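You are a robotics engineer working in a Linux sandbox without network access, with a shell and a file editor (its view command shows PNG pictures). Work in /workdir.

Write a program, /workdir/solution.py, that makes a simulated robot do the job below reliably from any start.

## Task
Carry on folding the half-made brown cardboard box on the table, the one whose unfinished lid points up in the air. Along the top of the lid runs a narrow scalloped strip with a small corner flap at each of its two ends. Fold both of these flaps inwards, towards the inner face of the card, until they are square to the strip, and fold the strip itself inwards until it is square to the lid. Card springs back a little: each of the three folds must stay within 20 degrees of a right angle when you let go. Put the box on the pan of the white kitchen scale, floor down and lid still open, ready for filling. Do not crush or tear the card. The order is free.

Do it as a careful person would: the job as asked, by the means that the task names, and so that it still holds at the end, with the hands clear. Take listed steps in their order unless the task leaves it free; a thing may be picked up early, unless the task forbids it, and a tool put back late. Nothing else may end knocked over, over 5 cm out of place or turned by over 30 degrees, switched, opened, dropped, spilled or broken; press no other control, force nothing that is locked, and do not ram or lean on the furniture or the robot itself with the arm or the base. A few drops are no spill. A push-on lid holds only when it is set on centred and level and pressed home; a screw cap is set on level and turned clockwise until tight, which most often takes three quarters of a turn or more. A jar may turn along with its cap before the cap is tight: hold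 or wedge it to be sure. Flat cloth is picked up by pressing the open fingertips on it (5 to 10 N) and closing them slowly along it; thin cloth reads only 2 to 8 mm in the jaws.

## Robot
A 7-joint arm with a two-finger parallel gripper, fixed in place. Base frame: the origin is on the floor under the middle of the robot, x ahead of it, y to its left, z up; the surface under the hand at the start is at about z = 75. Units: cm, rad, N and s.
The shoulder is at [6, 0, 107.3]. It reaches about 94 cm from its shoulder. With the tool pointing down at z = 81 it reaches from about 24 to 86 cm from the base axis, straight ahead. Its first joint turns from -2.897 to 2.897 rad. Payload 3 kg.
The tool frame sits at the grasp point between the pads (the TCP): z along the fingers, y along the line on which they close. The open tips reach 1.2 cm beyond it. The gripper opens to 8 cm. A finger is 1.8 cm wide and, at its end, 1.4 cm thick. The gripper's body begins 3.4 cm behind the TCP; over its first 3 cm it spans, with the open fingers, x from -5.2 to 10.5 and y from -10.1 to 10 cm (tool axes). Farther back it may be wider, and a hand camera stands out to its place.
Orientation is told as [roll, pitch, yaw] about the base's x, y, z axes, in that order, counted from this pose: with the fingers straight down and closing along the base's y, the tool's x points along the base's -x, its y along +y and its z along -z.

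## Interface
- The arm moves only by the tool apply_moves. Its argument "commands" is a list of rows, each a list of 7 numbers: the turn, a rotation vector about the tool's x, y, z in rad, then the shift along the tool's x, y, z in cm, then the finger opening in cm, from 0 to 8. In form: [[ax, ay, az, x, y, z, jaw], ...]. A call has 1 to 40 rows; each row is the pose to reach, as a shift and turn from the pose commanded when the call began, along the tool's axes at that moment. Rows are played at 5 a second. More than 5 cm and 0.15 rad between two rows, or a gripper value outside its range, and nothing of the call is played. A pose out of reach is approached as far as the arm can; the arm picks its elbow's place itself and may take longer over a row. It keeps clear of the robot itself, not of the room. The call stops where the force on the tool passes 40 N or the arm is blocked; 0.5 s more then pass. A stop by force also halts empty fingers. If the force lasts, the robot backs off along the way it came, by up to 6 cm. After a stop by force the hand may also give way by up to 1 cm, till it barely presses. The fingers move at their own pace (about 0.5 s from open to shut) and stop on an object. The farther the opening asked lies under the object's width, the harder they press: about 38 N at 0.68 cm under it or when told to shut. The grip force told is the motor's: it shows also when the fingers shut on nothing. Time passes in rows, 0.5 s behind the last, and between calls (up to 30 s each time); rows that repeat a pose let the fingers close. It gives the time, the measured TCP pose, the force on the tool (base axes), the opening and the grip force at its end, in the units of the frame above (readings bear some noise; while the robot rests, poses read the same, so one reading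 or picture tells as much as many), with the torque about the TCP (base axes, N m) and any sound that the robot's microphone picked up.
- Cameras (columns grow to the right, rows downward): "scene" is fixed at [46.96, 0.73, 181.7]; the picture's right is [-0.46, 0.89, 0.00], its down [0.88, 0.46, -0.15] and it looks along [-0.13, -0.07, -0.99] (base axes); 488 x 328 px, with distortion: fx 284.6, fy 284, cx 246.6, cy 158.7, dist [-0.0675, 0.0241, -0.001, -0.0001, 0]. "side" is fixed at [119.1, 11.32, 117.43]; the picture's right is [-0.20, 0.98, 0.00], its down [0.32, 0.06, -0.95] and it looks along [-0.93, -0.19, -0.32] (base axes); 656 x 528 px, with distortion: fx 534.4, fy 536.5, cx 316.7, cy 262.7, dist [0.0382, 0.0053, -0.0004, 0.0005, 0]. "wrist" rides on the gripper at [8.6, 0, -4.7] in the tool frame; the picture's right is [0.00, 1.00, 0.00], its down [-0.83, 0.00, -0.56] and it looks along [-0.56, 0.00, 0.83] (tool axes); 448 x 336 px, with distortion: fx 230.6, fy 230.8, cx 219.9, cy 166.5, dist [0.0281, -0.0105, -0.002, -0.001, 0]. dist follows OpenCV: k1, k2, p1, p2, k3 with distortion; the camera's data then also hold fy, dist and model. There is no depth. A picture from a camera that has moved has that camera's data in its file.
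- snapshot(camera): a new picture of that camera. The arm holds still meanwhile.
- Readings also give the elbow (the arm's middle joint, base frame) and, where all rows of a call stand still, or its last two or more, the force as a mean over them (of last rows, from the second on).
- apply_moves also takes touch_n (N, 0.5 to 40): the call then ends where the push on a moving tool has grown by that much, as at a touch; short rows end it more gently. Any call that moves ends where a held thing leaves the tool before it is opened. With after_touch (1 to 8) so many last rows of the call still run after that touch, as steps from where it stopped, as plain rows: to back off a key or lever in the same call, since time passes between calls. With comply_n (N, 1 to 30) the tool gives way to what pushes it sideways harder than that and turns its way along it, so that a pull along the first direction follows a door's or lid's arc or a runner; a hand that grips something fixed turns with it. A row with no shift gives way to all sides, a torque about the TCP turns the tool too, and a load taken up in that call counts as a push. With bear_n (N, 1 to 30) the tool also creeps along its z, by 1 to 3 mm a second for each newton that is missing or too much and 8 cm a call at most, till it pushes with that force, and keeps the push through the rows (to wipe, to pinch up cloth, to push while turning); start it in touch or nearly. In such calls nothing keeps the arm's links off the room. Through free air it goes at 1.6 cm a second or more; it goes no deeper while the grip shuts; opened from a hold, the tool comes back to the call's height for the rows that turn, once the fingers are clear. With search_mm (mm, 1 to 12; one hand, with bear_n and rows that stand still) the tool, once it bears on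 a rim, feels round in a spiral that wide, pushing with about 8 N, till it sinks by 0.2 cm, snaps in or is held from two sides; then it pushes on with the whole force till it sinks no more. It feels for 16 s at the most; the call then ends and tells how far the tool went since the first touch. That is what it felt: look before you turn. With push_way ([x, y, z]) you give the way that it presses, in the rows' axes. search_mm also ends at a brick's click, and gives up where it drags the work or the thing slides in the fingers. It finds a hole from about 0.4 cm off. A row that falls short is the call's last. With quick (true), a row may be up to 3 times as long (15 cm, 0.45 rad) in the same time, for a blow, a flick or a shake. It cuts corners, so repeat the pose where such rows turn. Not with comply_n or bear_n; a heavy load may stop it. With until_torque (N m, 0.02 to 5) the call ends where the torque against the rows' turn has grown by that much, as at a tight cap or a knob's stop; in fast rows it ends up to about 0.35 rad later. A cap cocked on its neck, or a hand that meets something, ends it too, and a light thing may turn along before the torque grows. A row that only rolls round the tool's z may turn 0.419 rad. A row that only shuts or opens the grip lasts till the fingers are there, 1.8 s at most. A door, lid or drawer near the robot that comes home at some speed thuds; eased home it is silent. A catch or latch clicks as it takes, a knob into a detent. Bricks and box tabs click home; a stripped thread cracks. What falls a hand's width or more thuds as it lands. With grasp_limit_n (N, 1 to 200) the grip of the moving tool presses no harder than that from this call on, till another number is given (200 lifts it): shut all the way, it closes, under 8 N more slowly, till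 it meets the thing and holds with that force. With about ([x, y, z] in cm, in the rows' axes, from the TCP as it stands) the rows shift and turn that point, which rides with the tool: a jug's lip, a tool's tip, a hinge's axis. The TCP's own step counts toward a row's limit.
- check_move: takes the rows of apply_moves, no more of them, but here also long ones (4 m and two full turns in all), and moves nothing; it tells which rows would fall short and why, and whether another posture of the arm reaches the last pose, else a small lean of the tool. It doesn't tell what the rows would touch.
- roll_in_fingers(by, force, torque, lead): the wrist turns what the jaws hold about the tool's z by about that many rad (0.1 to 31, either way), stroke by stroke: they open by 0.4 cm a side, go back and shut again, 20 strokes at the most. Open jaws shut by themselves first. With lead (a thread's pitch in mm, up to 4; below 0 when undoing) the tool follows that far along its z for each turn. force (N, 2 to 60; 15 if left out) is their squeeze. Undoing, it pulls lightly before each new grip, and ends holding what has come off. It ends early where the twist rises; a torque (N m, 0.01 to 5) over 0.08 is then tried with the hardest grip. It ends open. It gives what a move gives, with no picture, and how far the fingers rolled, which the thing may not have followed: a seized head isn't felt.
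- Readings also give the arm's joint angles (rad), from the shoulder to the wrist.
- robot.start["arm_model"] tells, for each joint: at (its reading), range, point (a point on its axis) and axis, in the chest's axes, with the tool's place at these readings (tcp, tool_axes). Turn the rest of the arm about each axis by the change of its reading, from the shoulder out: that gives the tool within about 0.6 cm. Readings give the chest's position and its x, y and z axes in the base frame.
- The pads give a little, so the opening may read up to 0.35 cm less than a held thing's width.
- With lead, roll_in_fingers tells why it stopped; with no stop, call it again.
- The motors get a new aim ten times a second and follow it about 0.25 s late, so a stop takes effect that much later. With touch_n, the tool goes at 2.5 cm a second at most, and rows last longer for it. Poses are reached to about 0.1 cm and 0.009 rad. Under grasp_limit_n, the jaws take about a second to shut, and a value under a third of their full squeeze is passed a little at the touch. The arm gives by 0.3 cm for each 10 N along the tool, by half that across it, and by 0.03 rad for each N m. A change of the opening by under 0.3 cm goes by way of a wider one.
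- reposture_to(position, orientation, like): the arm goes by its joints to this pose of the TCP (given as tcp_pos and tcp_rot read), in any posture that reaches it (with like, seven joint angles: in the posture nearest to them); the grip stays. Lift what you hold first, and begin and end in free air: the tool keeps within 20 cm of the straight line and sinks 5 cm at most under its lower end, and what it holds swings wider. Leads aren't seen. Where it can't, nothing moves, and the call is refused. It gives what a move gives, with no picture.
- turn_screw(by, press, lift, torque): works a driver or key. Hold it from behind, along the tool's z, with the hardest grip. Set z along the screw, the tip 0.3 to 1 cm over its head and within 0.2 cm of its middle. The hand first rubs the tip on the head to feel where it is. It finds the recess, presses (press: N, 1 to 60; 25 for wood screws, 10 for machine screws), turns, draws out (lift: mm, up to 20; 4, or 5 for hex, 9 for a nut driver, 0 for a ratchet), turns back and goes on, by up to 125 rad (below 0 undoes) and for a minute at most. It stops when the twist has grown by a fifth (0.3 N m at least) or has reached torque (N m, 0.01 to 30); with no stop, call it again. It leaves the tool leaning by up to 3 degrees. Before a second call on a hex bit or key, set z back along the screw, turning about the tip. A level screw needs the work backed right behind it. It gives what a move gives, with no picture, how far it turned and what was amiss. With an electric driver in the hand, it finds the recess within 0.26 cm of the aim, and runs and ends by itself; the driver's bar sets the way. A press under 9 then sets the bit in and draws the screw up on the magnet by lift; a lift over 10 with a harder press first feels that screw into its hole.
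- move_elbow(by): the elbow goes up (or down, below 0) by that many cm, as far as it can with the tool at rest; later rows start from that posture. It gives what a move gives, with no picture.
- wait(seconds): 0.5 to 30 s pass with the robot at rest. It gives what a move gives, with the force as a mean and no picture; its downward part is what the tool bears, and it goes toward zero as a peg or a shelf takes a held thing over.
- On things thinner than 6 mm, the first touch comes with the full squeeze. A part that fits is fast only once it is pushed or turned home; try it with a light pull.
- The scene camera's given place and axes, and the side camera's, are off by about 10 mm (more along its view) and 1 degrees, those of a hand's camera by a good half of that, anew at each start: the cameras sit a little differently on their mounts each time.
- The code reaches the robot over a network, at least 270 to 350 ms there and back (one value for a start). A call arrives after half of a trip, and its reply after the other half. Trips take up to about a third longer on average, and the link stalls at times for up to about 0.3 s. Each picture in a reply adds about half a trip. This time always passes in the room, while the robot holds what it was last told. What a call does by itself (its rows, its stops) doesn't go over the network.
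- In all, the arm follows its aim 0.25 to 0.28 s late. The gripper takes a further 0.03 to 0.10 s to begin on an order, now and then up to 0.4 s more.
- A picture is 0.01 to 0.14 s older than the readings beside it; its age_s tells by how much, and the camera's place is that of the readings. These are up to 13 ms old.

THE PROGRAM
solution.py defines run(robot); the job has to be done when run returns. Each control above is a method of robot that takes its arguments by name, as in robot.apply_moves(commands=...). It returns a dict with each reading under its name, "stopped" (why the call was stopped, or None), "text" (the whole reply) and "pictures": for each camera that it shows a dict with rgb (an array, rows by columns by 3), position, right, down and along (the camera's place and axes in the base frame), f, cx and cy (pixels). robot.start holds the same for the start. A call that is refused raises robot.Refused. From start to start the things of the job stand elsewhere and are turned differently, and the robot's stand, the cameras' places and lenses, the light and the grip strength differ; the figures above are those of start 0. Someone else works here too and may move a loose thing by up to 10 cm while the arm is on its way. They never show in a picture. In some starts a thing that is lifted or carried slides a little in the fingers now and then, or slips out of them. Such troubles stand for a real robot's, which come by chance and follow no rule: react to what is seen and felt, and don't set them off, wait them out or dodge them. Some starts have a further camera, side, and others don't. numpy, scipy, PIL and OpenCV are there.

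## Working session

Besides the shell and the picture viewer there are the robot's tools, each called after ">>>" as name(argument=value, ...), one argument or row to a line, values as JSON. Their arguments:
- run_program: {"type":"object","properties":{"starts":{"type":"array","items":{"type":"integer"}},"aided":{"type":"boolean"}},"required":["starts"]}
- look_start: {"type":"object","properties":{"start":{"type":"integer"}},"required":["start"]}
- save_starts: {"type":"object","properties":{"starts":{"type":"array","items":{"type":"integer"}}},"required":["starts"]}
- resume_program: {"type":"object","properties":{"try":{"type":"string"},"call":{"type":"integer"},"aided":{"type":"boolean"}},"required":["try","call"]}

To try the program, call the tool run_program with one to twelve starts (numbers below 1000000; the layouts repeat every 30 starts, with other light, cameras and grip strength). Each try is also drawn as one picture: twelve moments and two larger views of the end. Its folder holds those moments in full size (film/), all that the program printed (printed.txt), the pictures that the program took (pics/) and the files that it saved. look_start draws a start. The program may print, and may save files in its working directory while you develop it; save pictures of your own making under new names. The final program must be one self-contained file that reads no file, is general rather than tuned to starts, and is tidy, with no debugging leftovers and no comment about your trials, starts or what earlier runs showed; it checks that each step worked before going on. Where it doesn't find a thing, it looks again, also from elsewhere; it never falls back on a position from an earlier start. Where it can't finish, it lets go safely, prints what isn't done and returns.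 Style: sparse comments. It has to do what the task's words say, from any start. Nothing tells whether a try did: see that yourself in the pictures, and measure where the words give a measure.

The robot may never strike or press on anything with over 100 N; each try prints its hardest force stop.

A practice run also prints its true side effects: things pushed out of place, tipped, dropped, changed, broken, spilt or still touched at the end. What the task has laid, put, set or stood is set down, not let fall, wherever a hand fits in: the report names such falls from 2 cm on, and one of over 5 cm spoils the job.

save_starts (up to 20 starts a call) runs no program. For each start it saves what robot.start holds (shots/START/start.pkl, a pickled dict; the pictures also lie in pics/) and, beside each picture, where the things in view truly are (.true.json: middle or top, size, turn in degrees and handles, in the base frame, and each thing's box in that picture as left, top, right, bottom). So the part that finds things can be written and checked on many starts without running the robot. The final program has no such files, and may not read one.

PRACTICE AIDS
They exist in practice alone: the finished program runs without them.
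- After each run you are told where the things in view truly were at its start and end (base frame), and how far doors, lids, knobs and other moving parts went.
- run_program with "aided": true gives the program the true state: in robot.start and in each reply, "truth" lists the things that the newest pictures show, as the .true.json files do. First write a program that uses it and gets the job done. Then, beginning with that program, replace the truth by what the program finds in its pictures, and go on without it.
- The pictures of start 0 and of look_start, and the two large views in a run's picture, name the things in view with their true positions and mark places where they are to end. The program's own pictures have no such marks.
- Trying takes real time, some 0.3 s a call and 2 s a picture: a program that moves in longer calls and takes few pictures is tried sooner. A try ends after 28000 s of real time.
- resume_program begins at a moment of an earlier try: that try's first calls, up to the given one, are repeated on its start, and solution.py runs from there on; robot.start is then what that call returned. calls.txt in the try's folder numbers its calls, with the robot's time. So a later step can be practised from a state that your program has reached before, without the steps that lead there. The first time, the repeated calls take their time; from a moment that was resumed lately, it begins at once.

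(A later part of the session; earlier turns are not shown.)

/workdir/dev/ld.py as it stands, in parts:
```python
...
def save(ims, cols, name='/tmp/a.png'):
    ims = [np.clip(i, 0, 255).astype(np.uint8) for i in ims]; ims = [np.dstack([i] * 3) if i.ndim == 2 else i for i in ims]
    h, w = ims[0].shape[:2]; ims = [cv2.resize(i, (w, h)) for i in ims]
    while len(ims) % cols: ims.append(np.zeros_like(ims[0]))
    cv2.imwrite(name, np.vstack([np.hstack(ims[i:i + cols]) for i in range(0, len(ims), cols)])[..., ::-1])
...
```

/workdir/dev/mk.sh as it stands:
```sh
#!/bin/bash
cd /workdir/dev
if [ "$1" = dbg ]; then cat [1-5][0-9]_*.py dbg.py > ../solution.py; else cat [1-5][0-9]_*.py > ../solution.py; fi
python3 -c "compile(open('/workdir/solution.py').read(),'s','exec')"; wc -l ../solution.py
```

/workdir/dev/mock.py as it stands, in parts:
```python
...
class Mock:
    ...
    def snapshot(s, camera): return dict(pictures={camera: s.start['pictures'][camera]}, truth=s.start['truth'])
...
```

```bash
cd /workdir/dev && cat 45_plan.py 50_job.py
```

```text
# ---------------------------------------------------------------- paths of the hand

SQUARE = deg(90)
SPRING_BACK = deg(13)
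LID_GIVE = deg(4)
PRESSED = deg([-8.5, 16, 91])
FOLDED = deg([-12, 13, 84])
GRIP_HEIGHT, HAND_HALF = HEIGHT - 2.6, 10.1
CARRY_HEIGHT, CARRY_TILT = TABLE + 3.0, deg(13)


def leaning_out(place, lean):
    """The way down, leant away from the shoulder for more reach."""
    return np.sin(lean) * level(bearing(place - SHOULDER)) - np.cos(lean) * UP


def view_pose(centre, heading, out):
    """The wrist camera 40 cm above the centre and `out` cm aside; far away, the tool leans outwards."""
    way = centre - SHOULDER
    R = turn((bearing(way) + heading) * UP) @ TOOL_DOWN
    p = centre + (out - 8.6) * R[:, 0] + 35.3 * UP
    lean = turn(np.cross(level(bearing(way)), UP) * np.clip((np.hypot(*way[:2]) - 55) / 55, 0, 0.4))
    pivot = centre + 15 * UP
    return within_reach((pivot + lean @ (p - pivot), lean @ R))


def overhang(box):
    """How far the top of the lid leans out behind the box."""
    return (panel_frames(box)["back"][0] - panel_frames(box)["strip"][0]) @ box_axes(box)[:, 0]


def righting_paths(box):
    """From behind, ease the top of the lid forward with the shut fingers till it stands over the back wall."""
    def pose(share, flip, lean, back=0.0, lift=0.0):
        origin, across, along = panel_frames(changed(box, WALL, box[WALL] + share * swing))["strip"]
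        rise = max(STRIP_WIDTH * across[2] - 3.6 + 9 * lean, -1.2)
        tip = origin + rise * (across / across[2] if rise > 0 else UP) - (0.9 + back) * level(box[YAW])
        z = leaning_out(origin, lean)
        return tip - 1.2 * z + lift * UP, tool_axes(z, flip * along)

    swing = np.arcsin(np.clip((overhang(box) - 0.6) / (HEIGHT + LID_LENGTH), 0, 1))
    return [[pose(0, flip, lean, 2.5, 6), pose(0, flip, lean, 2.5), pose(0, flip, lean, 0.6)]
            + [pose(share, flip, lean) for share in np.linspace(0, 1, 20)]
            + [pose(1, flip, lean, back) for back in np.linspace(0.4, 2.4, 6)]
            for lean in (0, 0.15) for flip in (1, -1)]


def raising_paths(box):
    """Pinch the strip of a fallen lid and draw it up round the foot of its wall.

    The light box slides on the way, so a level pull follows, till the wall is sure to stand,
    and then a short way back, which straightens the lid.
    """
    def pose(share, flip, lean):
        angles = (1 - share) * box[WALL:STRIP] + share * deg([-11, 0])
        origin, _, along = panel_frames(changed(box, [WALL, LID], angles))["strip"]
        across = np.sin(share * lean) * ahead + np.cos(share * lean) * UP
        return origin + 1.8 * across, tool_axes(-across, flip * np.cross(across, along))

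    ahead, pulls = level(box[YAW]), [*np.linspace([0.6, 0], [13, 0], 20), *np.linspace([13, 0.2], [9, 0.7], 8)]
    aside = 0.5 * STRIP_WIDTH * np.sin(box[WALL:FLAP_L].sum()) * ahead
    return [[shifted(pose(0, flip, lean), aside + lift * UP) for lift in (12, 0)]
            + [pose(share, flip, lean) for share in np.linspace(0.025, 1, 40)]
            + [shifted(pose(1, flip, lean), pull * ahead + up * UP) for pull, up in pulls]
            for lean in (0.75, 0.5) for flip in (1, -1)]


def flap_paths(box, side):
    """Come down along the crease, pinch the flap, and swing it past square and back."""
    def pose(angle, flip, slant, height, lift):
        origin, across, along = panel_frames(changed(box, FLAP[side], angle))["flap", side]
        z = np.sin(slant) * across - np.cos(slant) * along
        return origin + height * along + 2.9 * across + lift * UP, tool_axes(z, flip * np.cross(across, along))

    start = box[FLAP[side]]
    beyond = SPRING_BACK * np.sign(SQUARE - start)
    angles = [start, *np.linspace(start, SQUARE + beyond, 28), *np.linspace(SQUARE + beyond, SQUARE, 4), SQUARE, SQUARE]
    # The slight lift keeps the lid taut, so that it does not buckle.
    lifts = [0.5] * 31 + [0.4, 0.25, 0.1, 0.0]
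    return [[pose(start, flip, slant, 7.5, 0), pose(start, flip, slant, 3.0, 0)]
            + [pose(angle, flip, slant, 3.0, lift) for angle, lift in zip(angles, lifts)]
            for slant in (0, 0.25, -0.25) for flip in (1, -1)]


def strip_paths(box):
    """Lay the shut fingertips on the strip's free edge and follow its arc down, as the lid bows forward.

    The last bit of the press gives the lid's crease a slight set, which balances the lid on its wall.
    """
    def pose(angles, flip, lean, lift=0.0):
        origin, across, along = panel_frames(changed(box, [WALL, LID, STRIP], angles))["strip"]
        tip, z = origin + STRIP_WIDTH * across - 0.25 * level(box[YAW]), leaning_out(origin, lean)
        # Closing along the crease, the fingers can't catch the edge in the groove between them.
        return tip - 1.2 * z + lift * UP, tool_axes(z, flip * along)

    start, square = box[WALL:FLAP_L], [box[WALL], min(box[LID] + LID_GIVE, PRESSED[1]), PRESSED[2]]
    stages = [*np.linspace(start, square, 18), *np.linspace(square, PRESSED, 5)]
    return [[pose(start, flip, lean, 5.0), pose(start, flip, lean, 0.7)] + [pose(angles, flip, lean) for angles in stages]
            for lean in (0, 0.15) for flip in (1, -1)]


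def fold_paths(box, joint):
    return strip_paths(box) if joint == STRIP else flap_paths(box, 1 if joint == FLAP_R else -1)


def wall_grip(box, flip):
    """The hand's pose on the middle of the front wall."""
    ex, _, ez = box_axes(box).T
    return box[:3] + HALF_DEPTH * ex + GRIP_HEIGHT * ez, tool_axes(-ez, flip * ex)


def way_in(box, flip, spare=0.0, least=(0.0, 0.0)):
    """Down in front of the wall and onto it, leaning away from the strip as far as that overhangs."""
    (grip, axes), ahead = wall_grip(box, flip), level(box[YAW])
    origin, across, _ = panel_frames(box)["strip"]
    far = (origin + STRIP_WIDTH * across - grip) @ ahead + HAND_HALF + 2.8 + spare
    near = min(far, 3.0)
    leant = turn(np.clip((far - 4.4) / 12, 0, 0.21) * np.cross(UP, ahead)) @ axes
    steps = np.maximum([(20.6, far), (4.6, far), (4.3, near), (0.2, near), (0.2, near), (0, 0)], least)
    return [(grip + up * UP + out * ahead, R) for (up, out), R in zip(steps, [axes, leant, leant, leant, axes, axes])]


def way_out(box, flip, hand):
    """The way in backwards, from where the hand is; the lid may have come forward meanwhile."""
    offset = hand - wall_grip(box, flip)[0]
    return way_in(box, flip, 2.0, (offset[2], offset @ level(box[YAW])))[::-1]


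def standing(box, place, yaw, tilt=0.0):
    """The box at that place, tipped forward on its front edge by `tilt`."""
    ahead = level(yaw)
    centre = place + HALF_DEPTH * ((1 - np.cos(tilt)) * ahead + np.sin(tilt) * UP)
    return changed(box, [X, Y, Z, YAW, ROLL, PITCH], [*centre, yaw, *(tilt * np.cross(UP, ahead))[:2]])


class Carry:
    """The way to the scale. The box goes tipped forward, so that a jolt does not throw its lid back.

    `first` is the share of the swing that is done on the spot, to bring the front wall nearer.
    """

    def __init__(self, box, goal, flip, swing, first):
        def held(way, height, turned, tilt):
            place = [*(box[:2] + way * (goal[:2] - box[:2])), height]
            return wall_grip(standing(box, np.array(place), box[YAW] + turned * swing, tilt), flip)

        self.flip, self.entry = flip, way_in(box, flip)
        self.arrival = standing(box, np.array([*goal[:2], CARRY_HEIGHT]), goal[YAW], CARRY_TILT)
        self.lift = [held(0, box[Z] + 0.2, turned, 0) for turned in np.linspace(0, first, 1 + int(16 * first * abs(swing)))]
        self.lift += [held(0, box[Z] + 0.2, first, tilt) for tilt in np.linspace(0, CARRY_TILT, 8)[1:]]
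        self.across = [held(way, CARRY_HEIGHT, min(1, first + way / 0.7 * (1 - first)), CARRY_TILT)
                       for way in np.linspace(0, 1, 15)]
        self.path = self.entry + self.lift + self.across + way_out(goal, flip, wall_grip(goal, flip)[0])


def carries(box, scale, folds):
    """Ways to stand the box square on the scale, best first: the folds should stay in reach there."""
    options = []
    for quarter in range(4):
        goal = standing(box, pan_centre(scale), scale[2] + quarter * SQUARE)
        far_folds = sum(not any(feasible(path, 1.5) for path in fold_paths(goal, joint)) for joint in folds)
        short = wrap(goal[YAW] - box[YAW])
        for swing, flip, first in product((short, short - np.copysign(2 * np.pi, short)), (-1, 1), (0, 0.5)):
            if abs(swing) < 4.4:
                # With flip 1 a knob on the arm's wrist points at the strip.
                cost = 10 * far_folds + 3 * (flip == 1) + quarter % 2 + abs(swing) / np.pi + 4 * first
                options.append((cost, Carry(box, goal, flip, swing, first)))
    return [carry for _, carry in sorted(options, key=lambda option: option[0])]


# ---------------------------------------------------------------- the job

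FOLDS = FLAP_R, FLAP_L, STRIP
RAISING, RIGHTING, PLACING = "raising", "righting", "placing"
TASKS = {RAISING: "raising the lid, which has fallen back", FLAP_R: "folding the right corner flap square",
         FLAP_L: "folding the left corner flap square", STRIP: "folding the strip square",
         PLACING: "putting the box on the scale's pan"}
NEAR_SPREAD = np.array([2, 2, 0.05, 0.2, 0.005, 0.005, *deg([1, 1, 1.5, 2, 2, 1, 1])])
CARD_READING = 0.015
WORKSPACE = np.array([35.0, 0.0])


class NotFound(Exception):
    pass


class Job:
    def __init__(self, robot):
        self.robot, self.arm = robot, Arm(robot)
        self.mount, self.mount_information = NO_ERROR, np.diag(MOUNT_SPREAD ** -2.0)
        self.box = self.scale = None
        self.views = []

    # ---- looking

    def view(self, camera="wrist"):
        picture = self.robot.snapshot(camera=camera)["pictures"][camera]
        return View(picture, self.arm.width if camera == "wrist" else None)

    def overviews(self, with_start):
        """One picture of the table after another, each with its camera's mount error."""
        if with_start:
            yield View(self.robot.start["pictures"]["scene"]), NO_ERROR
        for camera in ("scene", "side"):
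            if camera in self.robot.start["pictures"]:
                yield self.view(camera), NO_ERROR
        for way in (-0.8, 0.0, 0.8):
            self.arm.travel(from_polar([32.0, way, TABLE + 48, 0, 0, 0]), jaw=8)
            yield self.view("scene"), NO_ERROR
            yield self.view(), self.mount

    def look_round(self, centre, out):
        poses = [view_pose(centre, heading, out) for heading in (-1.2, 0.8, 2.8)]
        views = []
        for pose in poses[::-1] if to_polar(self.arm.pose)[3] > HEADING_MID else poses:
            self.arm.travel(pose, jaw=8)
            views.append(self.view())
        return views

    def box_guesses(self):
        known = self.box
        if known is not None:
            yield known
        shape = half_made(0, 0, 0) if known is None else changed(known, [Z, WALL], [TABLE, deg(-11)])
        for view, mount in self.overviews(known is None):
            found = [pair for option in ([shape] if known is None else [shape, fallen(shape)])
                     for pair in rough_boxes([view], mount, option, WORKSPACE, 90, 8) if pair[1] > 0.2]
            if found:
                yield max(found, key=lambda pair: pair[1])[0]

    def survey(self):
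        """Measure the box afresh, from three sides. The first time also calibrates the camera."""
        first = self.box is None
        for guess in self.box_guesses():
            for _ in range(3):
                views = self.look_round(middle(guess), 14)
                box, mount, information = fit_box(views, guess, FLAT_SPREAD if first else LOOSE_SPREAD,
                                                  self.mount, self.mount_information)
                matches = [outline_match(view, box, mount) for view in views]
                if min(matches) > 0.62 and np.linalg.norm(middle(box) - middle(guess)) < 6:
                    self.box, self.views = box, views
                    if first:
                        self.mount = mount
                        self.mount_information = np.linalg.inv(2 * np.linalg.inv(information)[13:, 13:])
                    return
                if max(matches) < 0.45:
                    break
                guess = box
        raise NotFound("the box can't be made out")

    def confirm_box(self):
        """Make sure, from where the hand is, that the box still stands as it was measured."""
        view = self.view()
        box, mount, _ = refine([view], self.box, NEAR_SPREAD, self.mount, self.mount_information, [20, 12, 7, 4], [])
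        shift = np.linalg.norm(placed(box)[:, 0] - placed(self.box)[:, 0], axis=1).max()
        if shift > 0.9 or outline_match(view, box, mount, 5) < 0.45:
            raise Setback("the box is not where it was")

    def scale_in(self, views, guess):
        """The scale as the views show it near the guess, or None."""
        masks = [scale_mask(view, self.mount, self.box) for view in views]
        for scale, agreed in find_scales(views, self.mount, self.box, guess, 14, 5)[:1]:
            if agreed > max(0.47 * scale_match(views, masks, scale, self.mount)[1], 10):
                return scale
        return None

    def scale_guesses(self):
        if self.scale is not None:
            yield self.scale
        for view, mount in self.overviews(self.scale is None):
            for scale, agreed in find_scales([view], mount, None, WORKSPACE, 75, 10)[:1]:
                if agreed > 21:
                    yield scale

    def locate_scale(self):
        for guess in self.scale_guesses():
            scale = self.scale_in(self.look_round(pan_centre(guess), 20), guess)
            if scale is not None:
                self.scale = scale
                return
            if guess is self.scale and self.box[Z] > TABLE + 0.6 and np.linalg.norm(self.box[:2] - guess[:2]) < 10:
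                return  # The box stands on it and hides it.
        raise NotFound("the scale can't be made out")

    def scale_is_under(self, box):
        """Whether the end of the scale shows beside the held box, where it should."""
        views = [self.view()]
        masks = [scale_mask(views[0], self.mount, box)]
        agreed, seen = max(scale_match(views, masks, self.scale + [x, y, 0], self.mount)
                           for x in (-0.6, 0, 0.6) for y in (-0.6, 0, 0.6))
        return seen < 5 or agreed > 0.35 * seen

    # ---- handling

    def approach(self, poses):
        if self.arm.follow(poses, step=1.5, touch=3.0):
            raise Setback("the hand met something on its way in")

    def bear(self, poses):
        if self.arm.follow(poses, step=2, swing=0.05, touch=4.0):
            raise Setback("the box met something on its way")

    def pinch(self):
        self.arm.grip(0)
        if self.arm.width < CARD_READING:
            raise Setback("the fingers shut on nothing")

    def let_go(self):
        arm = self.arm
        arm.grip(max(arm.jaw, 3))
        arm.follow([shifted(arm.pose, -5 * arm.pose[1][:, 2])], step=2)

    def raise_lid(self):
        arm = self.arm
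        path = arm.choose(raising_paths(self.box), jaw=7)
        self.confirm_box()
        try:
            self.approach(path[1:2])
            self.pinch()
            self.box = changed(self.box, [WALL, LID, STRIP], deg([-11, 5, 35]))
            self.box[:3] += 6 * level(self.box[YAW])
            arm.follow(path[2:])
        finally:
            self.let_go()

    def right_lid(self):
        """The back wall is not locked: leaning back, it would fall over when the box is handled."""
        arm = self.arm
        path = arm.choose(righting_paths(self.box), jaw=0)
        self.confirm_box()
        try:
            self.approach(path[1:3])
            arm.follow(path[3:])
        finally:
            arm.follow([shifted(arm.pose, 6 * UP)], step=1.5)

    def fold_flap(self, joint):
        arm = self.arm
        path = arm.choose(fold_paths(self.box, joint), jaw=5)
        self.confirm_box()
        try:
            self.approach(path[1:2])
            self.confirm_box()
            self.pinch()
            self.box = changed(self.box, joint, SQUARE)
            arm.follow(path[2:])
        finally:
            self.let_go()

    def fold_strip(self):
        arm = self.arm
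        path = arm.choose(fold_paths(self.box, STRIP), jaw=0)
        self.confirm_box()
        try:
            self.box = changed(self.box, [WALL, LID, STRIP], FOLDED)
            arm.follow(path[1:], step=1.5)
        finally:
            arm.follow([shifted(arm.pose, 6 * UP)], step=1)

    def held_edge(self):
        """The middle of the box's lower front edge, as the hand holds it."""
        return self.arm.pose[0] + GRIP_HEIGHT * self.arm.pose[1][:, 2]

    def lower(self, height):
        """Lower the held box till it touches; `height` is where it is expected to."""
        arm = self.arm
        for end, step in ((height + 1.0, 0.4), (TABLE - 0.4, 0.12)):
            drop = self.held_edge()[2] - end
            if drop > 0 and arm.follow([shifted(arm.pose, -drop * UP)], step=step, touch=2.5):
                return

    def set_down(self, height, flip):
        """Set the box on its front edge, ease it level and let go."""
        arm = self.arm
        ahead = level(bearing(flip * arm.pose[1][:, 1]))
        self.box = standing(self.box, np.array([*(self.held_edge() - HALF_DEPTH * ahead)[:2], height]), bearing(ahead))
        try:
            if arm.width > CARD_READING:
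                self.lower(height)
            place = self.held_edge() - HALF_DEPTH * ahead + 0.2 * UP
            tilts = np.linspace(np.arcsin(-arm.pose[1][:, 2] @ ahead), 0, 10)
            arm.follow([wall_grip(standing(self.box, place, bearing(ahead), tilt), flip) for tilt in tilts], touch=5.0)
        finally:
            arm.grip(8)

    def place(self):
        arm = self.arm
        self.locate_scale()
        options = carries(self.box, self.scale, {STRIP, *self.open_folds()})
        path = arm.choose([carry.path for carry in options], jaw=8)
        carry = next(carry for carry in options if carry.path is path)
        self.confirm_box()
        height = self.box[Z]
        try:
            self.approach(carry.entry[1:2])
            self.confirm_box()
            self.approach(carry.entry[2:])
            self.pinch()
            arm.follow(carry.lift + carry.across[:1], step=0.5)
            self.bear(carry.across[1:])
            if not self.scale_is_under(carry.arrival):
                self.bear(carry.across[::-1])
                raise Setback("the scale is not where it was")
            height = PAN
        finally:
            if arm.jaw == 0:
                self.set_down(height, carry.flip)
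            arm.follow(way_out(self.box, carry.flip, arm.pose[0]), step=2)

    # ---- the order of work

    def on_pan(self):
        box = self.box
        if self.scale is None or abs(box[Z] - PAN) > 0.7 or np.hypot(box[ROLL], box[PITCH]) > deg(4):
            return False
        scale = self.scale_in(self.views, self.scale)
        self.scale = self.scale if scale is None else scale
        return np.linalg.norm(box[:2] - self.scale[:2]) < 2.5

    def open_folds(self):
        """Flaps are best put right before the strip comes down."""
        strip_down = self.box[STRIP] > deg(60)
        limits = {joint: deg(16 if strip_down else 9) for joint in FOLDS} | {STRIP: deg(12)}
        return [joint for joint in FOLDS if abs(self.box[joint] - SQUARE) > limits[joint]]

    def open_steps(self):
        if self.box[WALL] < deg(-45):
            return [RAISING]
        steps = self.open_folds() + [PLACING] * (not self.on_pan())
        folded = changed(self.box, [WALL, LID, STRIP], FOLDED)
        if not any(feasible(way_in(folded, flip), 1.0) for flip in (1, -1)):
            steps.sort(key=lambda step: step == STRIP)  # The folded strip would bar the way to the front wall.
        return [RIGHTING] * int(overhang(self.box) > (2.0 if steps == [PLACING] else 2.9)) + steps

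    def work(self):
        """Look, do the next open step, and look again. Returns the steps that are not done."""
        actions = {RAISING: self.raise_lid, RIGHTING: self.right_lid, FLAP_R: lambda: self.fold_flap(FLAP_R),
                   FLAP_L: lambda: self.fold_flap(FLAP_L), STRIP: self.fold_strip, PLACING: self.place}
        tries, too_far = dict.fromkeys(actions, 0), set()
        steps = list(actions)
        for _ in range(24):
            try:
                self.survey()
                steps = self.open_steps()
                step = next((step for step in steps if tries[step] < 5 and step not in too_far), None)
                if step is None:
                    break
                tries[step] += 1
                actions[step]()
                if step == PLACING:
                    too_far.clear()
            except OutOfReach:
                too_far |= {step, STRIP} if step in FOLDS else {step}
            except Setback as setback:
                print(f"Looking again, as {setback}.")
            except NotFound as trouble:
                print(f"Stopping, as {trouble}.")
                break
        return [step for step in steps if step != RIGHTING]


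def run(robot):
    steps = Job(robot).work()
    for step in steps:
        print(f"Not done: {TASKS[step]}.")
    if not steps:
        print("Done: the three folds are square and the box stands on the scale.")
```

```bash
cd /workdir/dev && ./mk.sh && cat t23.py && timeout 500 python3 t23.py 2>&1 | tail -40; cat dbg.py
```

```text
1148 ../solution.py
exec(open('ld.py').read())
import time
def plan(b,s):
    """returns description"""
    up=changed(b,[WALL,LID],deg([-5,2])); folded=changed(b,[WALL,LID,STRIP,FLAP_L,FLAP_R],[*FOLDED,SQUARE,SQUARE])
    ok=[any(feasible(q) for q in fold_paths(up,j)) for j in (FLAP_R,FLAP_L,STRIP)]
    early=not any(feasible(way_in(folded,f),1.0) for f in (1,-1)) or not all(ok)
    folds={STRIP}|{j for j,o in zip((FLAP_R,FLAP_L),ok) if not o}
    bb=up if early else folded
    cs=[c for c in carries(bb,s,folds) if feasible(c.path)]
    if not cs: return early,None
    c=cs[0]; g=standing(bb,pan_centre(s),c.arrival[YAW])
    sw=np.degrees(np.unwrap([bearing(p[1][:,1]) for p in c.path])); 
    return early,(len(cs),c.flip,round(np.degrees(wrap(c.arrival[YAW]-s[2]))),round(sw[-1]-sw[0]),len(c.lift)>8,all(any(feasible(q) for q in fold_paths(g,j)) for j in folds))
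if __name__=='__main__':
  for n in range(30):
    d,T,b=shot(n); p=T.get('kitchen scale pan'); s=np.array([*p['top'][:2],deg(p['yaw']-90)])
    t=time.time(); print(n,plan(b,s),round(time.time()-t,1))
0 (False, (8, -1, -180, 50, False, True)) 0.6
1 (False, (12, -1, 0, -44, False, True)) 0.7
2 (False, (10, -1, -90, 14, False, True)) 0.6
3 (False, (14, -1, 0, 18, False, True)) 0.6
4 (False, (12, -1, -90, 39, False, True)) 0.6
5 (False, (14, -1, -180, -94, False, True)) 0.6
6 (True, (2, -1, -90, 161, True, True)) 0.6
7 (False, (6, -1, 0, -140, False, True)) 0.6
8 (False, (10, -1, 0, -180, False, True)) 0.7
9 (False, (16, -1, 0, -19, False, True)) 0.7
10 (False, (12, -1, -180, -16, False, True)) 0.7
11 (False, (14, -1, -180, -82, False, True)) 0.7
12 (False, (14, -1, -180, -65, False, True)) 0.6
13 (False, (12, -1, -180, 28, False, True)) 0.6
14 (False, (14, -1, -180, -83, False, True)) 0.6
15 (False, (10, -1, 0, -187, False, True)) 0.6
16 (False, (12, -1, 0, -58, False, True)) 0.6
17 (False, (14, -1, -180, 21, False, True)) 0.7
18 (False, (14, -1, -180, 8, False, True)) 0.6
19 (False, (14, -1, -180, -10, False, True)) 0.6
20 (False, (10, -1, 0, -165, False, True)) 0.6
21 (False, (16, -1, 0, -59, False, True)) 0.6
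22 (False, (16, -1, -180, -62, False, True)) 0.6
23 (False, (8, -1, 0, -71, False, True)) 0.6
24 (False, (4, -1, 90, -21, False, True)) 0.6
25 (False, (6, -1, 90, 55, False, True)) 0.6
26 (False, (10, -1, -90, 8, False, True)) 0.6
27 (False, (8, 1, 0, 69, False, True)) 0.6
28 (False, (14, -1, -180, 7, False, True)) 0.6
29 (False, (6, -1, 0, -161, False, True)) 0.6


import pickle, time, sys
np.set_printoptions(precision=2, suppress=True, linewidth=200)
class Rec:
    def __init__(s, robot):
        s.r = robot; s.start = robot.start; s.Refused = robot.Refused; s.T = {}; s.log = []; s.n = 0; s.last = None; s.o = robot.start; s.note(robot.start, 'start'); s.job = None
    def note(s, o, name):
        for t in o.get('truth') or []: s.T[t['name']] = dict(t, n=s.n)
        if 't' in o: s.o = o
        if s.T:
            cur = np.array([*s.T.get('half-folded box', {}).get('centre', [0, 0, 0]), *s.T.get('kitchen scale pan', {}).get('top', [0, 0, 0])])
            if s.last is not None and np.abs(cur - s.last).max() > 1.5 and s.o.get('grip_width', 8) > 1: print('  # moved', s.n, name, 't', s.o.get('t'), s.last, '->', cur, 'tcp', s.o.get('tcp_pos'))
            s.last = cur
        if o.get('stopped') and 'as much as was asked' not in o['stopped']: print('  # stopped', s.n, 't', o.get('t'), o['stopped'], 'w', o.get('grip_width'))
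        return o
    def __getattr__(s, n):
        def call(**k):
            s.n += 1
            o = s.note(getattr(s.r, n)(**k), n)
            if n == 'snapshot':
                j = s.job; fr = sys._getframe(2)
                s.log.append(dict(n=s.n, tag=fr.f_code.co_name + '<' + fr.f_back.f_code.co_name + '<' + fr.f_back.f_back.f_code.co_name, cam=k['camera'], pic=o['pictures'][k['camera']], pose=j.arm.pose, width=j.arm.width,
                                  box=s.box(), scale=s.scale(), est=j.box, est_scale=j.scale, mount=j.mount, MI=j.mount_information))
            if n == 'check_move' and 'fall short' in o['text']: print('  # check', o['text'][:150])
            return o
        return call
    def scale(s):
        p = s.T.get('kitchen scale pan')
        return p and np.array([*p['top'][:2], deg(p['yaw'] - 90)])
    def box(s):
        T = s.T
        if 'half-folded box' not in T: return None
        b = T['half-folded box']; g = lambda n, d: T[n]['now'] if n in T else d
        return np.array([*b['centre'], deg(b['yaw']), 0, 0, *deg([g('back wall', 79.5) - 90, g('lid panel', 0), g('front lid skirt', 30), g('left lid corner flap', 10), g('right lid corner flap', 10), g('left lid skirt', 0), g('right lid skirt', 0)])])
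def _show(b): return '%s yaw %.0f tilt %s ang %s' % (b[:3].round(1), np.degrees(wrap(b[3])), np.degrees(b[4:6]).round(0), np.degrees(b[6:11]).round(0))
def _hook(name, after):
    plain = getattr(Job, name)
    def f(self, *a):
        try: out = plain(self, *a)
        except Exception as e:
            after(self, a, e); raise
        after(self, a, out); return out
    setattr(Job, name, f)
def _survey(j, a, out):
    if isinstance(out, Exception): return
    t = j.robot.box(); e = ''
    if t is not None: d = j.box - t; e = 'err %.1f %.0f' % (np.abs(d[:3]).max(), np.abs(np.degrees(d[8:11])).max())
    print('S', j.robot.n, *np.degrees(j.box[6:11]).round().astype(int), e, 'm %.2f' % min(outline_match(v, j.box, j.mount) for v in j.views))
_hook('survey', _survey)
_hook('pinch', lambda j, a, o: j.arm.width < .03 and print('  pinch', j.robot.n, j.arm.width))
_hook('locate_scale', lambda j, a, o: print('  scale', j.robot.n, None if j.scale is None or j.robot.scale() is None else np.linalg.norm((j.scale - j.robot.scale())[:2]).round(1)))
_hook('set_down', lambda j, a, o: print('  down', j.robot.n, j.arm.pose[0][2].round(2), 'flip', a[1], o))
_hook('scale_is_under', lambda j, a, o: print('  hover', j.robot.n, o, j.robot.T and (j.robot.T['half-folded box']['tilt'], j.robot.T['half-folded box']['foot_top_z']), j.robot.o['grip_width'], j.robot.o['finger_force']))
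_plain_run = run
def run(robot):
    r = Rec(robot); init = Job.__init__
    def f(self, robot): init(self, robot); r.job = self
    Job.__init__ = f
    try: _plain_run(r)
    finally:
        Job.__init__ = init
        pickle.dump(dict(start=dict(robot.start), log=r.log), open('rec.pkl', 'wb'))
_rec_init = Rec.__init__
def _init(s, robot):
    _rec_init(s, robot)
    if 'scene' not in (robot.start.get('pictures') or {}):
        o = s.note(robot.snapshot(camera='scene'), 's'); s.start = dict(robot.wait(seconds=.5), pictures=o['pictures'])
Rec.__init__ = _init
```

```bash
cd /workdir/dev && ./mk.sh dbg
```

```text
1217 ../solution.py
```

>>> run_program(
  starts=[66,39,41,54],
)

```text
start 66: the program ran to its end; ended at 346 s after 141 calls; force stops 0; side effects: none; picture: runs/070_start66/film.png
truly, at the start (base frame, cm): right lid corner flap middle [42.5, 60.6, 95.9], turned to 10.0 degrees (shut 90.0, open 0.0); left lid corner flap middle [49.1, 41.0, 95.9], turned to 10.0 degrees (shut 90.0, open 0.0); front lid skirt middle [45.5, 50.7, 96.0], turned to 30.0 degrees (shut 90.0, open 0.0); half-folded box middle [53.8, 53.5, 75.0], turned 19.0 degrees; kitchen scale pan top [25.0, 74.7, 76.8], turned 0.0 degrees; lid left locking tongue middle [48.5, 40.5, 92.2], turned to -0.0 degrees (shut 11.0, open 0.0); left lid skirt middle [49.3, 40.9, 87.5], turned to -0.0 degrees (shut 90.0, open 0.0); lid panel middle [45.8, 50.8, 88.0], turned to -0.0 degrees (shut 90.0, open 0.0); lid right locking tongue middle [41.7, 60.6, 92.2], turned to -0.0 degrees (shut 11.0, open 0.0); right lid skirt middle [42.6, 60.8, 87.5], turned to -0.0 degrees (shut 90.0, open 0.0); back left corner flap middle [52.5, 44.9, 78.8], turned to 93.0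 degrees (shut 90.0, open 0.0); back wall middle [47.5, 51.4, 78.5], turned to 79.5 degrees (shut 90.0, open 0.0); left wall middle [56.4, 45.9, 78.3], turned to 90.0 degrees (shut 90.0, open 0.0); front left locking tongue middle [59.5, 47.6, 79.6], turned to 25.0 degrees (shut 25.0, open 0.0); front left corner flap middle [59.2, 47.1, 78.5], turned to 90.0 degrees (shut 90.0, open 0.0); back right locking tongue middle [47.9, 60.0, 79.4], turned to -0.0 degrees (shut 25.0, open 0.0)
truly, at the end (base frame, cm): right lid corner flap middle [26.5, 66.8, 93.6], turned to 89.6 degrees (shut 90.0, open 0.0); left lid corner flap middle [26.9, 83.2, 93.6], turned to 89.0 degrees (shut 90.0, open 0.0); front lid skirt middle [26.6, 75.0, 95.8], turned to 81.9 degrees (shut 90.0, open 0.0); half-folded box middle [24.7, 75.1, 76.8], turned 178.0 degrees; kitchen scale pan top [24.8, 74.8, 76.8], turned -1.0 degrees; lid right locking tongue middle [28.8, 64.3, 94.1], turned to 0.0 degrees (shut 11.0, open 0.0); right lid skirt middle [29.7, 64.4, 89.4], turned to 0.1 degrees (shut 90.0, open 0.0); lid panel middle [29.9, 74.9, 89.9], turned to 14.2 degrees (shut 90.0, open 0.0); lid left locking tongue middle [29.4, 85.6, 94.1], turned to 0.0 degrees (shut 11.0, open 0.0); front right locking tongue middle [21.0, 67.7, 81.4], turned to 25.0 degrees (shut 25.0, open 0.0); left lid skirt middle [30.3, 85.4, 89.4], turned to 0.1 degrees (shut 90.0, open 0.0); front right corner flap middle [21.4, 67.3, 80.3], turned to 90.0 degrees (shut 90.0, open 0.0); back right locking tongue middle [28.0, 67.0, 81.2], turned to -0.0 degrees (shut 25.0, open 0.0); right wall middle [24.5, 67.1, 80.1], turned to 90.0 degrees (shut 90.0, open 0.0); back right corner flap middle [28.0,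 67.3, 80.3], turned to 93.0 degrees (shut 90.0, open 0.0); front wall middle [18.7, 75.2, 80.3], turned to 90.0 degrees (shut 90.0, open 0.0)
truly, parts that move: right lid corner flap turns from 90 (shut) to 0 (open) degrees: 10 at the start, 10 to 90.7 on the way, 89.6 at the end; left lid corner flap turns from 90 (shut) to 0 (open) degrees: 10 at the start, 9.9 to 90.4 on the way, 89 at the end; front lid skirt turns from 90 (shut) to 0 (open) degrees: 30 at the start, 28.4 to 91.3 on the way, 81.9 at the end; lid left locking tongue turns from 11 (shut) to 0 (open) degrees: -0 at the start, -0 to -0 on the way, 0 at the end; left lid skirt turns from 90 (shut) to 0 (open) degrees: -0 at the start, -0.1 to 0.1 on the way, 0.1 at the end; lid panel turns from 90 (shut) to 0 (open) degrees: -0 at the start, -2.8 to 22.5 on the way, 14.2 at the end; lid right locking tongue turns from 11 (shut) to 0 (open) degrees: -0 at the start, -0 to -0 on the way, 0 at the end; right lid skirt turns from 90 (shut) to 0 (open) degrees: -0 at the start, -0.1 to 0.1 on the way, 0.1 at the end
S 6 -9 -2 29 10 10  m 0.83
S 21 -5 3 29 10 12  m 0.85
S 39 -4 2 28 10 90  m 0.88
S 57 -5 1 28 89 89  m 0.85
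  scale 63 None
  down 75 82.71 flip -1 None
Looking again, as the box met something on its way.
S 83 -14 -3 68 89 89  m 0.81
S 98 -4 3 69 88 89  m 0.86
S 112 -12 15 83 88 88  m 0.87
  scale 118 None
  hover 129 True {} 0.05 42.2
  down 133 81.37 flip -1 None
S 141 -4 14 81 88 88  m 0.87
Done: the three folds are square and the box stands on the scale.

start 39: the program ran to its end; ended at 277 s after 117 calls; force stops 0; side effects: none; picture: runs/070_start39/film.png
truly, at the start (base frame, cm): right lid corner flap middle [56.3, 17.2, 95.9], turned to 10.0 degrees (shut 90.0, open 0.0); left lid corner flap middle [37.8, 26.4, 95.9], turned to 10.0 degrees (shut 90.0, open 0.0); front lid skirt middle [47.2, 22.1, 96.0], turned to 30.0 degrees (shut 90.0, open 0.0); half-folded box middle [43.3, 14.2, 75.0], turned -116.0 degrees; kitchen scale pan top [41.5, 55.7, 76.8], turned -45.0 degrees; lid left locking tongue middle [37.8, 27.2, 92.2], turned to -0.0 degrees (shut 11.0, open 0.0); left lid skirt middle [37.6, 26.3, 87.5], turned to -0.0 degrees (shut 90.0, open 0.0)
truly, at the end (base frame, cm): right lid corner flap middle [48.8, 51.6, 93.7], turned to 89.4 degrees (shut 90.0, open 0.0); left lid corner flap middle [37.1, 63.1, 93.7], turned to 89.5 degrees (shut 90.0, open 0.0); front lid skirt middle [43.0, 57.4, 95.9], turned to 80.1 degrees (shut 90.0, open 0.0); half-folded box middle [41.6, 55.9, 76.8], turned -134.0 degrees; kitchen scale pan top [41.5, 55.7, 76.8], turned -45.0 degrees; lid right locking tongue middle [52.3, 51.7, 94.1], turned to 0.0 degrees (shut 11.0, open 0.0); lid left locking tongue middle [37.1, 66.6, 94.1], turned to 0.0 degrees (shut 11.0, open 0.0); lid panel middle [45.2, 59.7, 89.9], turned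 to 13.2 degrees (shut 90.0, open 0.0); right lid skirt middle [52.8, 52.4, 89.4], turned to 0.2 degrees (shut 90.0, open 0.0); left lid skirt middle [37.8, 67.1, 89.4], turned to 0.2 degrees (shut 90.0, open 0.0); back right locking tongue middle [49.7, 52.9, 81.2], turned to 0.0 degrees (shut 25.0, open 0.0); back wall middle [45.9, 60.4, 80.3], turned to 87.2 degrees (shut 90.0, open 0.0); front right locking tongue middle [44.5, 48.2, 81.4], turned to 25.0 degrees (shut 25.0, open 0.0); back right corner flap middle [49.5, 53.1, 80.3], turned to 93.0 degrees (shut 90.0, open 0.0); right wall middle [47.3, 50.4, 80.1], turned to 90.0 degrees (shut 90.0, open 0.0); front left locking tongue middle [33.8, 58.6, 81.4], turned to 25.0 degrees (shut 25.0, open 0.0)
truly, parts that move: right lid corner flap turns from 90 (shut) to 0 (open) degrees: 10 at the start, 9.2 to 89.9 on the way, 89.4 at the end; left lid corner flap turns from 90 (shut) to 0 (open) degrees: 10 at the start, 10 to 90 on the way, 89.5 at the end; front lid skirt turns from 90 (shut) to 0 (open) degrees: 30 at the start, 23.7 to 91.1 on the way, 80.1 at the end; lid left locking tongue turns from 11 (shut) to 0 (open) degrees: -0 at the start, -0 to -0 on the way, 0 at the end; left lid skirt turns from 90 (shut) to 0 (open) degrees: -0 at the start, -0 to 0.2 on the way, 0.2 at the end; lid panel turns from 90 (shut) to 0 (open) degrees: -0 at the start, -0 to 22.2 on the way, 13.2 at the end; back left locking tongue turns from 25 (shut) to 0 (open) degrees: 0 at the start, 0 to 0 on the way, -0 at the end; back left corner flap turns from 90 (shut) to 0 (open) degrees: 93 at the start, 93 to 93 on the way, 93 at the end
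S 7 -10 0 30 11 10  m 0.84
S 22 -6 6 29 10 9  m 0.82
S 40 -12 4 26 11 89  m 0.88
S 55 -7 8 25 10 88  m 0.83
S 73 -10 6 26 90 89  m 0.81
S 87 -12 15 82 89 89  m 0.85
  scale 93 None
  hover 105 True {} 0.07 24.7
  down 109 81.25 flip -1 None
S 117 -3 13 80 89 89  m 0.84
Done: the three folds are square and the box stands on the scale.

start 41: the program ran to its end; ended at 240 s after 100 calls; force stops 0; side effects: none; picture: runs/070_start41/film.png
truly, at the start (base frame, cm): right lid corner flap middle [51.6, 9.9, 95.9], turned to 10.0 degrees (shut 90.0, open 0.0); left lid corner flap middle [68.1, 22.3, 95.9], turned to 10.0 degrees (shut 90.0, open 0.0); front lid skirt middle [60.1, 15.8, 96.0], turned to 30.0 degrees (shut 90.0, open 0.0); half-folded box middle [54.8, 22.9, 75.0], turned 127.0 degrees; kitchen scale pan top [43.3, 50.4, 76.8], turned -45.0 degrees; lid right locking tongue middle [51.8, 9.1, 92.2], turned to -0.0 degrees (shut 11.0, open 0.0); lid panel middle [59.8, 16.1, 88.0], turned to -0.0 degrees (shut 90.0, open 0.0); right lid skirt middle [51.3, 9.9, 87.5], turned to -0.0 degrees (shut 90.0, open 0.0); lid left locking tongue middle [68.8, 21.9, 92.2], turned to -0.0 degrees (shut 11.0, open 0.0); front right locking tongue middle [46.7, 21.2, 79.6], turned to 25.0 degrees (shut 25.0, open 0.0); front wall middle [51.2, 27.7, 78.5], turned to 90.0 degrees (shut 90.0, open 0.0); front right corner flap middle [46.7, 20.6, 78.5], turned to 90.0 degrees (shut 90.0, open 0.0); left lid skirt middle [68.2, 22.5, 87.5], turned to -0.0 degrees (shut 90.0, open 0.0); right wall middle [48.4, 18.1, 78.3], turned to 90.0 degrees (shut 90.0, open 0.0); kitchen scale tare button middle [39.9, 39.2, 76.9], slid to -0.0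 (shut 0.0, open 0.2); front left locking tongue middle [58.7, 30.1, 79.6], turned to 25.0 degrees (shut 25.0, open 0.0)
truly, at the end (base frame, cm): right lid corner flap middle [36.3, 54.8, 93.7], turned to 90.2 degrees (shut 90.0, open 0.0); left lid corner flap middle [48.0, 43.3, 93.7], turned to 89.7 degrees (shut 90.0, open 0.0); front lid skirt middle [42.1, 49.1, 95.9], turned to 80.5 degrees (shut 90.0, open 0.0); half-folded box middle [43.5, 50.5, 76.8], turned 46.0 degrees; kitchen scale pan top [43.3, 50.4, 76.8], turned -45.0 degrees; lid right locking tongue middle [32.8, 54.7, 94.1], turned to 0.0 degrees (shut 11.0, open 0.0); lid panel middle [39.8, 46.7, 89.9], turned to 13.8 degrees (shut 90.0, open 0.0); right lid skirt middle [32.2, 54.0, 89.4], turned to 0.1 degrees (shut 90.0, open 0.0); lid left locking tongue middle [48.0, 39.9, 94.1], turned to 0.0 degrees (shut 11.0, open 0.0); left lid skirt middle [47.3, 39.3, 89.4], turned to 0.1 degrees (shut 90.0, open 0.0); back right locking tongue middle [35.3, 53.6, 81.2], turned to -0.0 degrees (shut 25.0, open 0.0); back wall middle [39.1, 46.0, 80.3], turned to 86.9 degrees (shut 90.0, open 0.0); back right corner flap middle [35.5, 53.3, 80.3], turned to 93.0 degrees (shut 90.0, open 0.0); front right locking tongue middle [40.6, 58.2, 81.4], turned to 25.0 degrees (shut 25.0, open 0.0); right wall middle [37.8, 56.1, 80.1], turned to 89.9 degrees (shut 90.0, open 0.0); front right corner flap middle [40.0, 58.1, 80.3], turned to 89.9 degrees (shut 90.0, open 0.0)
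truly, parts that move: right lid corner flap turns from 90 (shut) to 0 (open) degrees: 10 at the start, 8.1 to 90.8 on the way, 90.2 at the end; left lid corner flap turns from 90 (shut) to 0 (open) degrees: 10 at the start, 9.8 to 90.5 on the way, 89.7 at the end; front lid skirt turns from 90 (shut) to 0 (open) degrees: 30 at the start, 27.8 to 91.2 on the way, 80.5 at the end; lid right locking tongue turns from 11 (shut) to 0 (open) degrees: -0 at the start, -0 to -0 on the way, 0 at the end; lid panel turns from 90 (shut) to 0 (open) degrees: -0 at the start, -0 to 23.1 on the way, 13.8 at the end; right lid skirt turns from 90 (shut) to 0 (open) degrees: -0 at the start, -0 to 0.1 on the way, 0.1 at the end; lid left locking tongue turns from 11 (shut) to 0 (open) degrees: -0 at the start, -0 to -0 on the way, 0 at the end; front right locking tongue turns from 25 (shut) to 0 (open) degrees: 25 at the start, 25 to 25 on the way, 25 at the end
S 6 -11 1 29 10 9  m 0.80
S 21 -6 5 29 9 9  m 0.75
S 39 -5 3 30 9 90  m 0.79
S 57 -6 4 30 89 90  m 0.82
S 71 -12 15 83 88 89  m 0.86
  scale 77 None
  hover 88 True {} 0.04 25.9
  down 92 81.09 flip -1 None
S 100 -3 12 80 88 89  m 0.82
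Done: the three folds are square and the box stands on the scale.

start 54: the program ran to its end; ended at 837 s after 250 calls; force stops 0; side effects: none; picture: runs/070_start54/film.png
truly, at the start (base frame, cm): right lid corner flap middle [43.8, 24.3, 95.9], turned to 10.0 degrees (shut 90.0, open 0.0); left lid corner flap middle [35.4, 5.3, 95.9], turned to 10.0 degrees (shut 90.0, open 0.0); front lid skirt middle [39.3, 14.9, 96.0], turned to 30.0 degrees (shut 90.0, open 0.0); half-folded box middle [47.3, 11.4, 75.0], turned -24.0 degrees; kitchen scale pan top [37.7, 62.4, 76.8], turned -45.0 degrees; lid left locking tongue middle [34.6, 5.4, 92.2], turned to -0.0 degrees (shut 11.0, open 0.0); left lid skirt middle [35.4, 5.1, 87.5], turned to -0.0 degrees (shut 90.0, open 0.0)
truly, at the end (base frame, cm): right lid corner flap middle [49.5, 53.5, 91.7], turned to 89.1 degrees (shut 90.0, open 0.0); left lid corner flap middle [37.6, 42.2, 91.8], turned to 90.1 degrees (shut 90.0, open 0.0); front lid skirt middle [44.1, 47.3, 93.8], turned to 75.3 degrees (shut 90.0, open 0.0); half-folded box middle [40.4, 51.0, 76.5], turned -46.0 degrees; kitchen scale pan top [37.7, 62.4, 76.8], turned -45.0 degrees; lid right locking tongue middle [49.6, 56.9, 93.0], turned to 0.0 degrees (shut 11.0, open 0.0); right lid skirt middle [47.6, 58.8, 89.2], turned to 0.1 degrees (shut 90.0, open 0.0); lid panel middle [40.2, 51.3, 89.6], turned to 21.6 degrees (shut 90.0, open 0.0); lid left locking tongue middle [34.3, 42.1, 93.1], turned to 0.0 degrees (shut 11.0, open 0.0); left lid skirt middle [32.4, 44.2, 89.3], turned to 0.1 degrees (shut 90.0, open 0.0); front right locking tongue middle [48.9, 52.9, 80.0], turned to 25.0 degrees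 (shut 25.0, open 0.0); back right locking tongue middle [44.5, 58.3, 81.5], turned to 0.0 degrees (shut 25.0, open 0.0); front right corner flap middle [48.7, 53.7, 79.1], turned to 90.0 degrees (shut 90.0, open 0.0); right wall middle [46.7, 56.0, 79.6], turned to 90.0 degrees (shut 90.0, open 0.0); back right corner flap middle [44.3, 58.1, 80.4], turned to 93.0 degrees (shut 90.0, open 0.0); back wall middle [37.0, 54.6, 81.3], turned to 91.3 degrees (shut 90.0, open 0.0)
truly, parts that move: right lid corner flap turns from 90 (shut) to 0 (open) degrees: 10 at the start, 10 to 90.4 on the way, 89.1 at the end; left lid corner flap turns from 90 (shut) to 0 (open) degrees: 10 at the start, 10 to 91.3 on the way, 90.1 at the end; front lid skirt turns from 90 (shut) to 0 (open) degrees: 30 at the start, 26.9 to 90.8 on the way, 75.3 at the end; lid left locking tongue turns from 11 (shut) to 0 (open) degrees: -0 at the start, -0 to -0 on the way, 0 at the end; left lid skirt turns from 90 (shut) to 0 (open) degrees: -0 at the start, -0 to 0.1 on the way, 0.1 at the end; lid panel turns from 90 (shut) to 0 (open) degrees: -0 at the start, -0 to 21.6 on the way, 21.6 at the end; lid right locking tongue turns from 11 (shut) to 0 (open) degrees: -0 at the start, -0 to -0 on the way, 0 at the end; front left locking tongue turns from 25 (shut) to 0 (open) degrees: 25 at the start, 25 to 25 on the way, 25 at the end
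S 7 -10 -1 28 9 10  m 0.86
S 22 -6 5 29 10 10  m 0.76
S 40 -5 2 31 11 89  m 0.81
S 58 -4 1 29 90 89  m 0.86
S 72 -11 12 83 90 89  m 0.85
  scale 78 None
  down 91 82.95 flip -1 None
Looking again, as the box met something on its way.
S 111 -5 8 70 89 87  m 0.76
Stopping, as the box can't be made out.
Not done: folding the strip square.
Not done: putting the box on the scale's pan.
```

View /workdir/runs/070_start54/film.png

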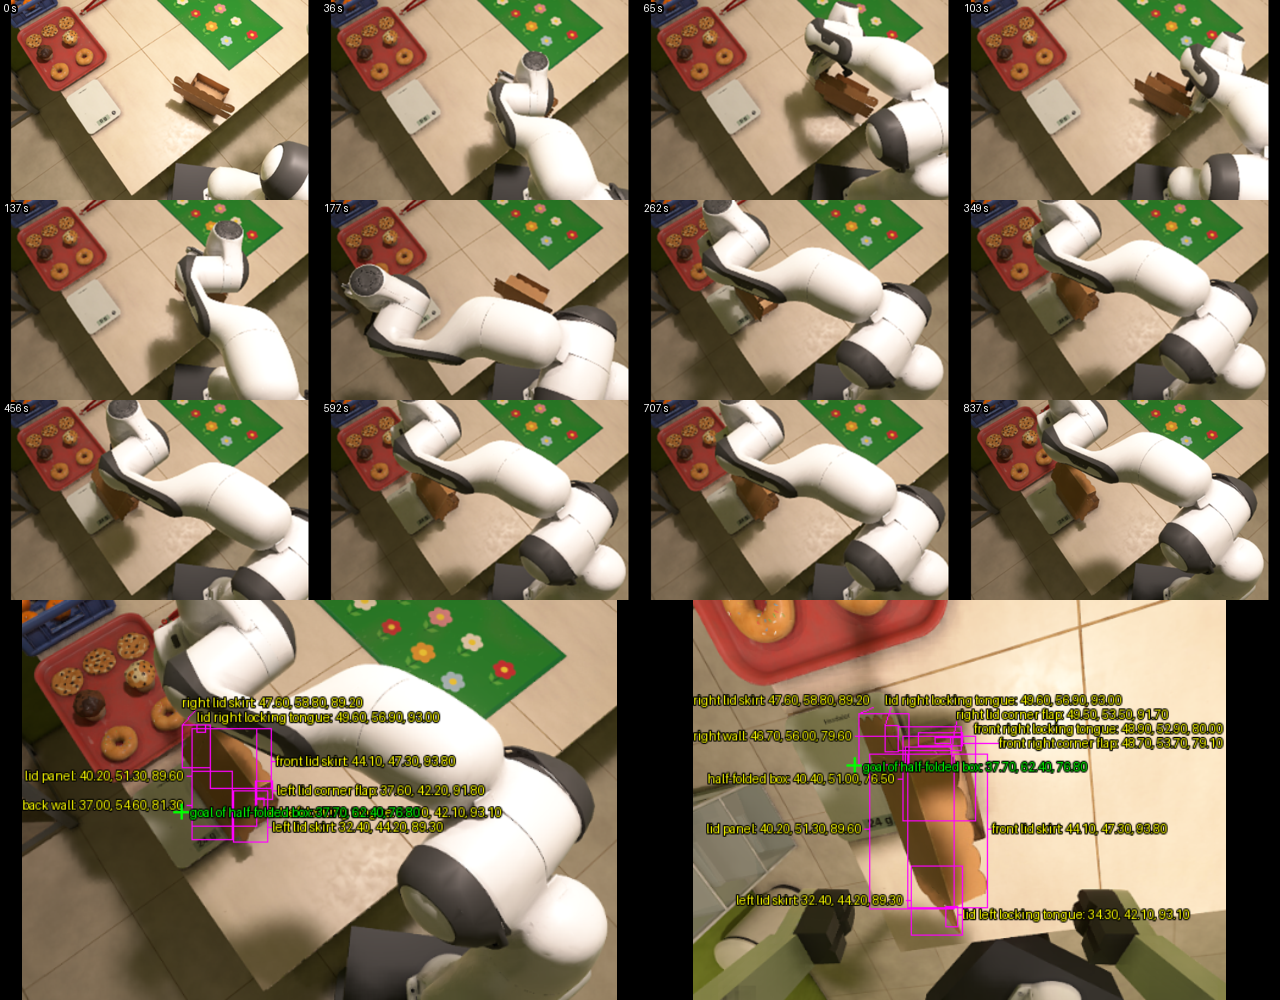

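```bash
cd /workdir/runs/070_start54; sed -n 76,135p calls.txt | cut -c1-220; ls; cd ../070_start66; sed -n 62,80p calls.txt | cut -c1-220
```

```text
76 171.8 s snapshot
77 176.3 s reposture_to
78 176.7 s snapshot
79 180.4 s reposture_to
80 183.0 s reposture_to
81 184.2 s apply_moves
82 184.6 s check_move
83 185.0 s snapshot
84 192.6 s apply_moves
85 192.9 s snapshot
86 197.6 s apply_moves
87 199.1 s apply_moves
88 202.8 s apply_moves
89 219.8 s apply_moves
90 222.1 s apply_moves
91 224.8 s apply_moves
92 228.9 s apply_moves
93 230.2 s apply_moves
94 233.0 s reposture_to
95 233.4 s snapshot
96 237.8 s reposture_to
97 238.2 s snapshot
98 242.1 s reposture_to
99 242.5 s snapshot
100 261.9 s reposture_to
101 262.4 s snapshot
102 266.2 s reposture_to
103 266.6 s snapshot
104 270.9 s reposture_to
105 271.3 s snapshot
106 284.3 s reposture_to
107 284.7 s snapshot
108 288.9 s reposture_to
109 289.4 s snapshot
110 293.2 s reposture_to
111 293.6 s snapshot
112 306.1 s reposture_to
113 307.4 s apply_moves
114 307.8 s check_move
115 308.2 s snapshot
116 314.6 s apply_moves
117 316.6 s apply_moves
118 317.9 s apply_moves
119 319.6 s reposture_to
120 321.2 s apply_moves
121 321.6 s snapshot
122 325.7 s reposture_to
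123 326.1 s snapshot
124 330.0 s reposture_to
125 330.4 s snapshot
126 349.0 s reposture_to
127 349.4 s snapshot
128 353.2 s reposture_to
129 353.6 s snapshot
130 357.7 s reposture_to
131 358.1 s snapshot
132 377.2 s reposture_to
133 377.6 s snapshot
134 381.8 s reposture_to
135 382.2 s snapshot
calls.txt
film
film.png
pics
printed.txt
rec.pkl
solution.py
62 143.2 s reposture_to
63 143.5 s snapshot
64 147.7 s reposture_to
65 149.0 s apply_moves
66 149.4 s check_move
67 149.7 s snapshot
68 157.2 s apply_moves
69 157.6 s snapshot
70 161.2 s apply_moves
71 162.7 s apply_moves
72 170.7 s apply_moves
73 180.2 s apply_moves
74 183.1 s apply_moves
75 184.5 s apply_moves
76 188.3 s apply_moves
77 189.6 s apply_moves
78 192.2 s reposture_to
79 192.5 s snapshot
80 196.3 s reposture_to
```

```bash
cd /workdir && cat > solution.py <<'E'
import json
from PIL import Image
def run(robot):
    s=robot.start
    print(s['text'][:900])
    for cam in robot_cams(robot):
        try:
            o=robot.snapshot(camera=cam)
        except Exception as e:
            continue
        Image.fromarray(o['pictures'][cam]['rgb']).save('z_%s.png'%cam)
        for t in o.get('truth') or []:
            if t['name'] in ('half-folded box','back wall','lid panel','front lid skirt'): print(cam,{k:t[k] for k in t if k in('name','centre','tilt','yaw','now','foot_top_z')})
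def robot_cams(r): return ['wrist','scene','side']
E
```

```text
(no output)
```

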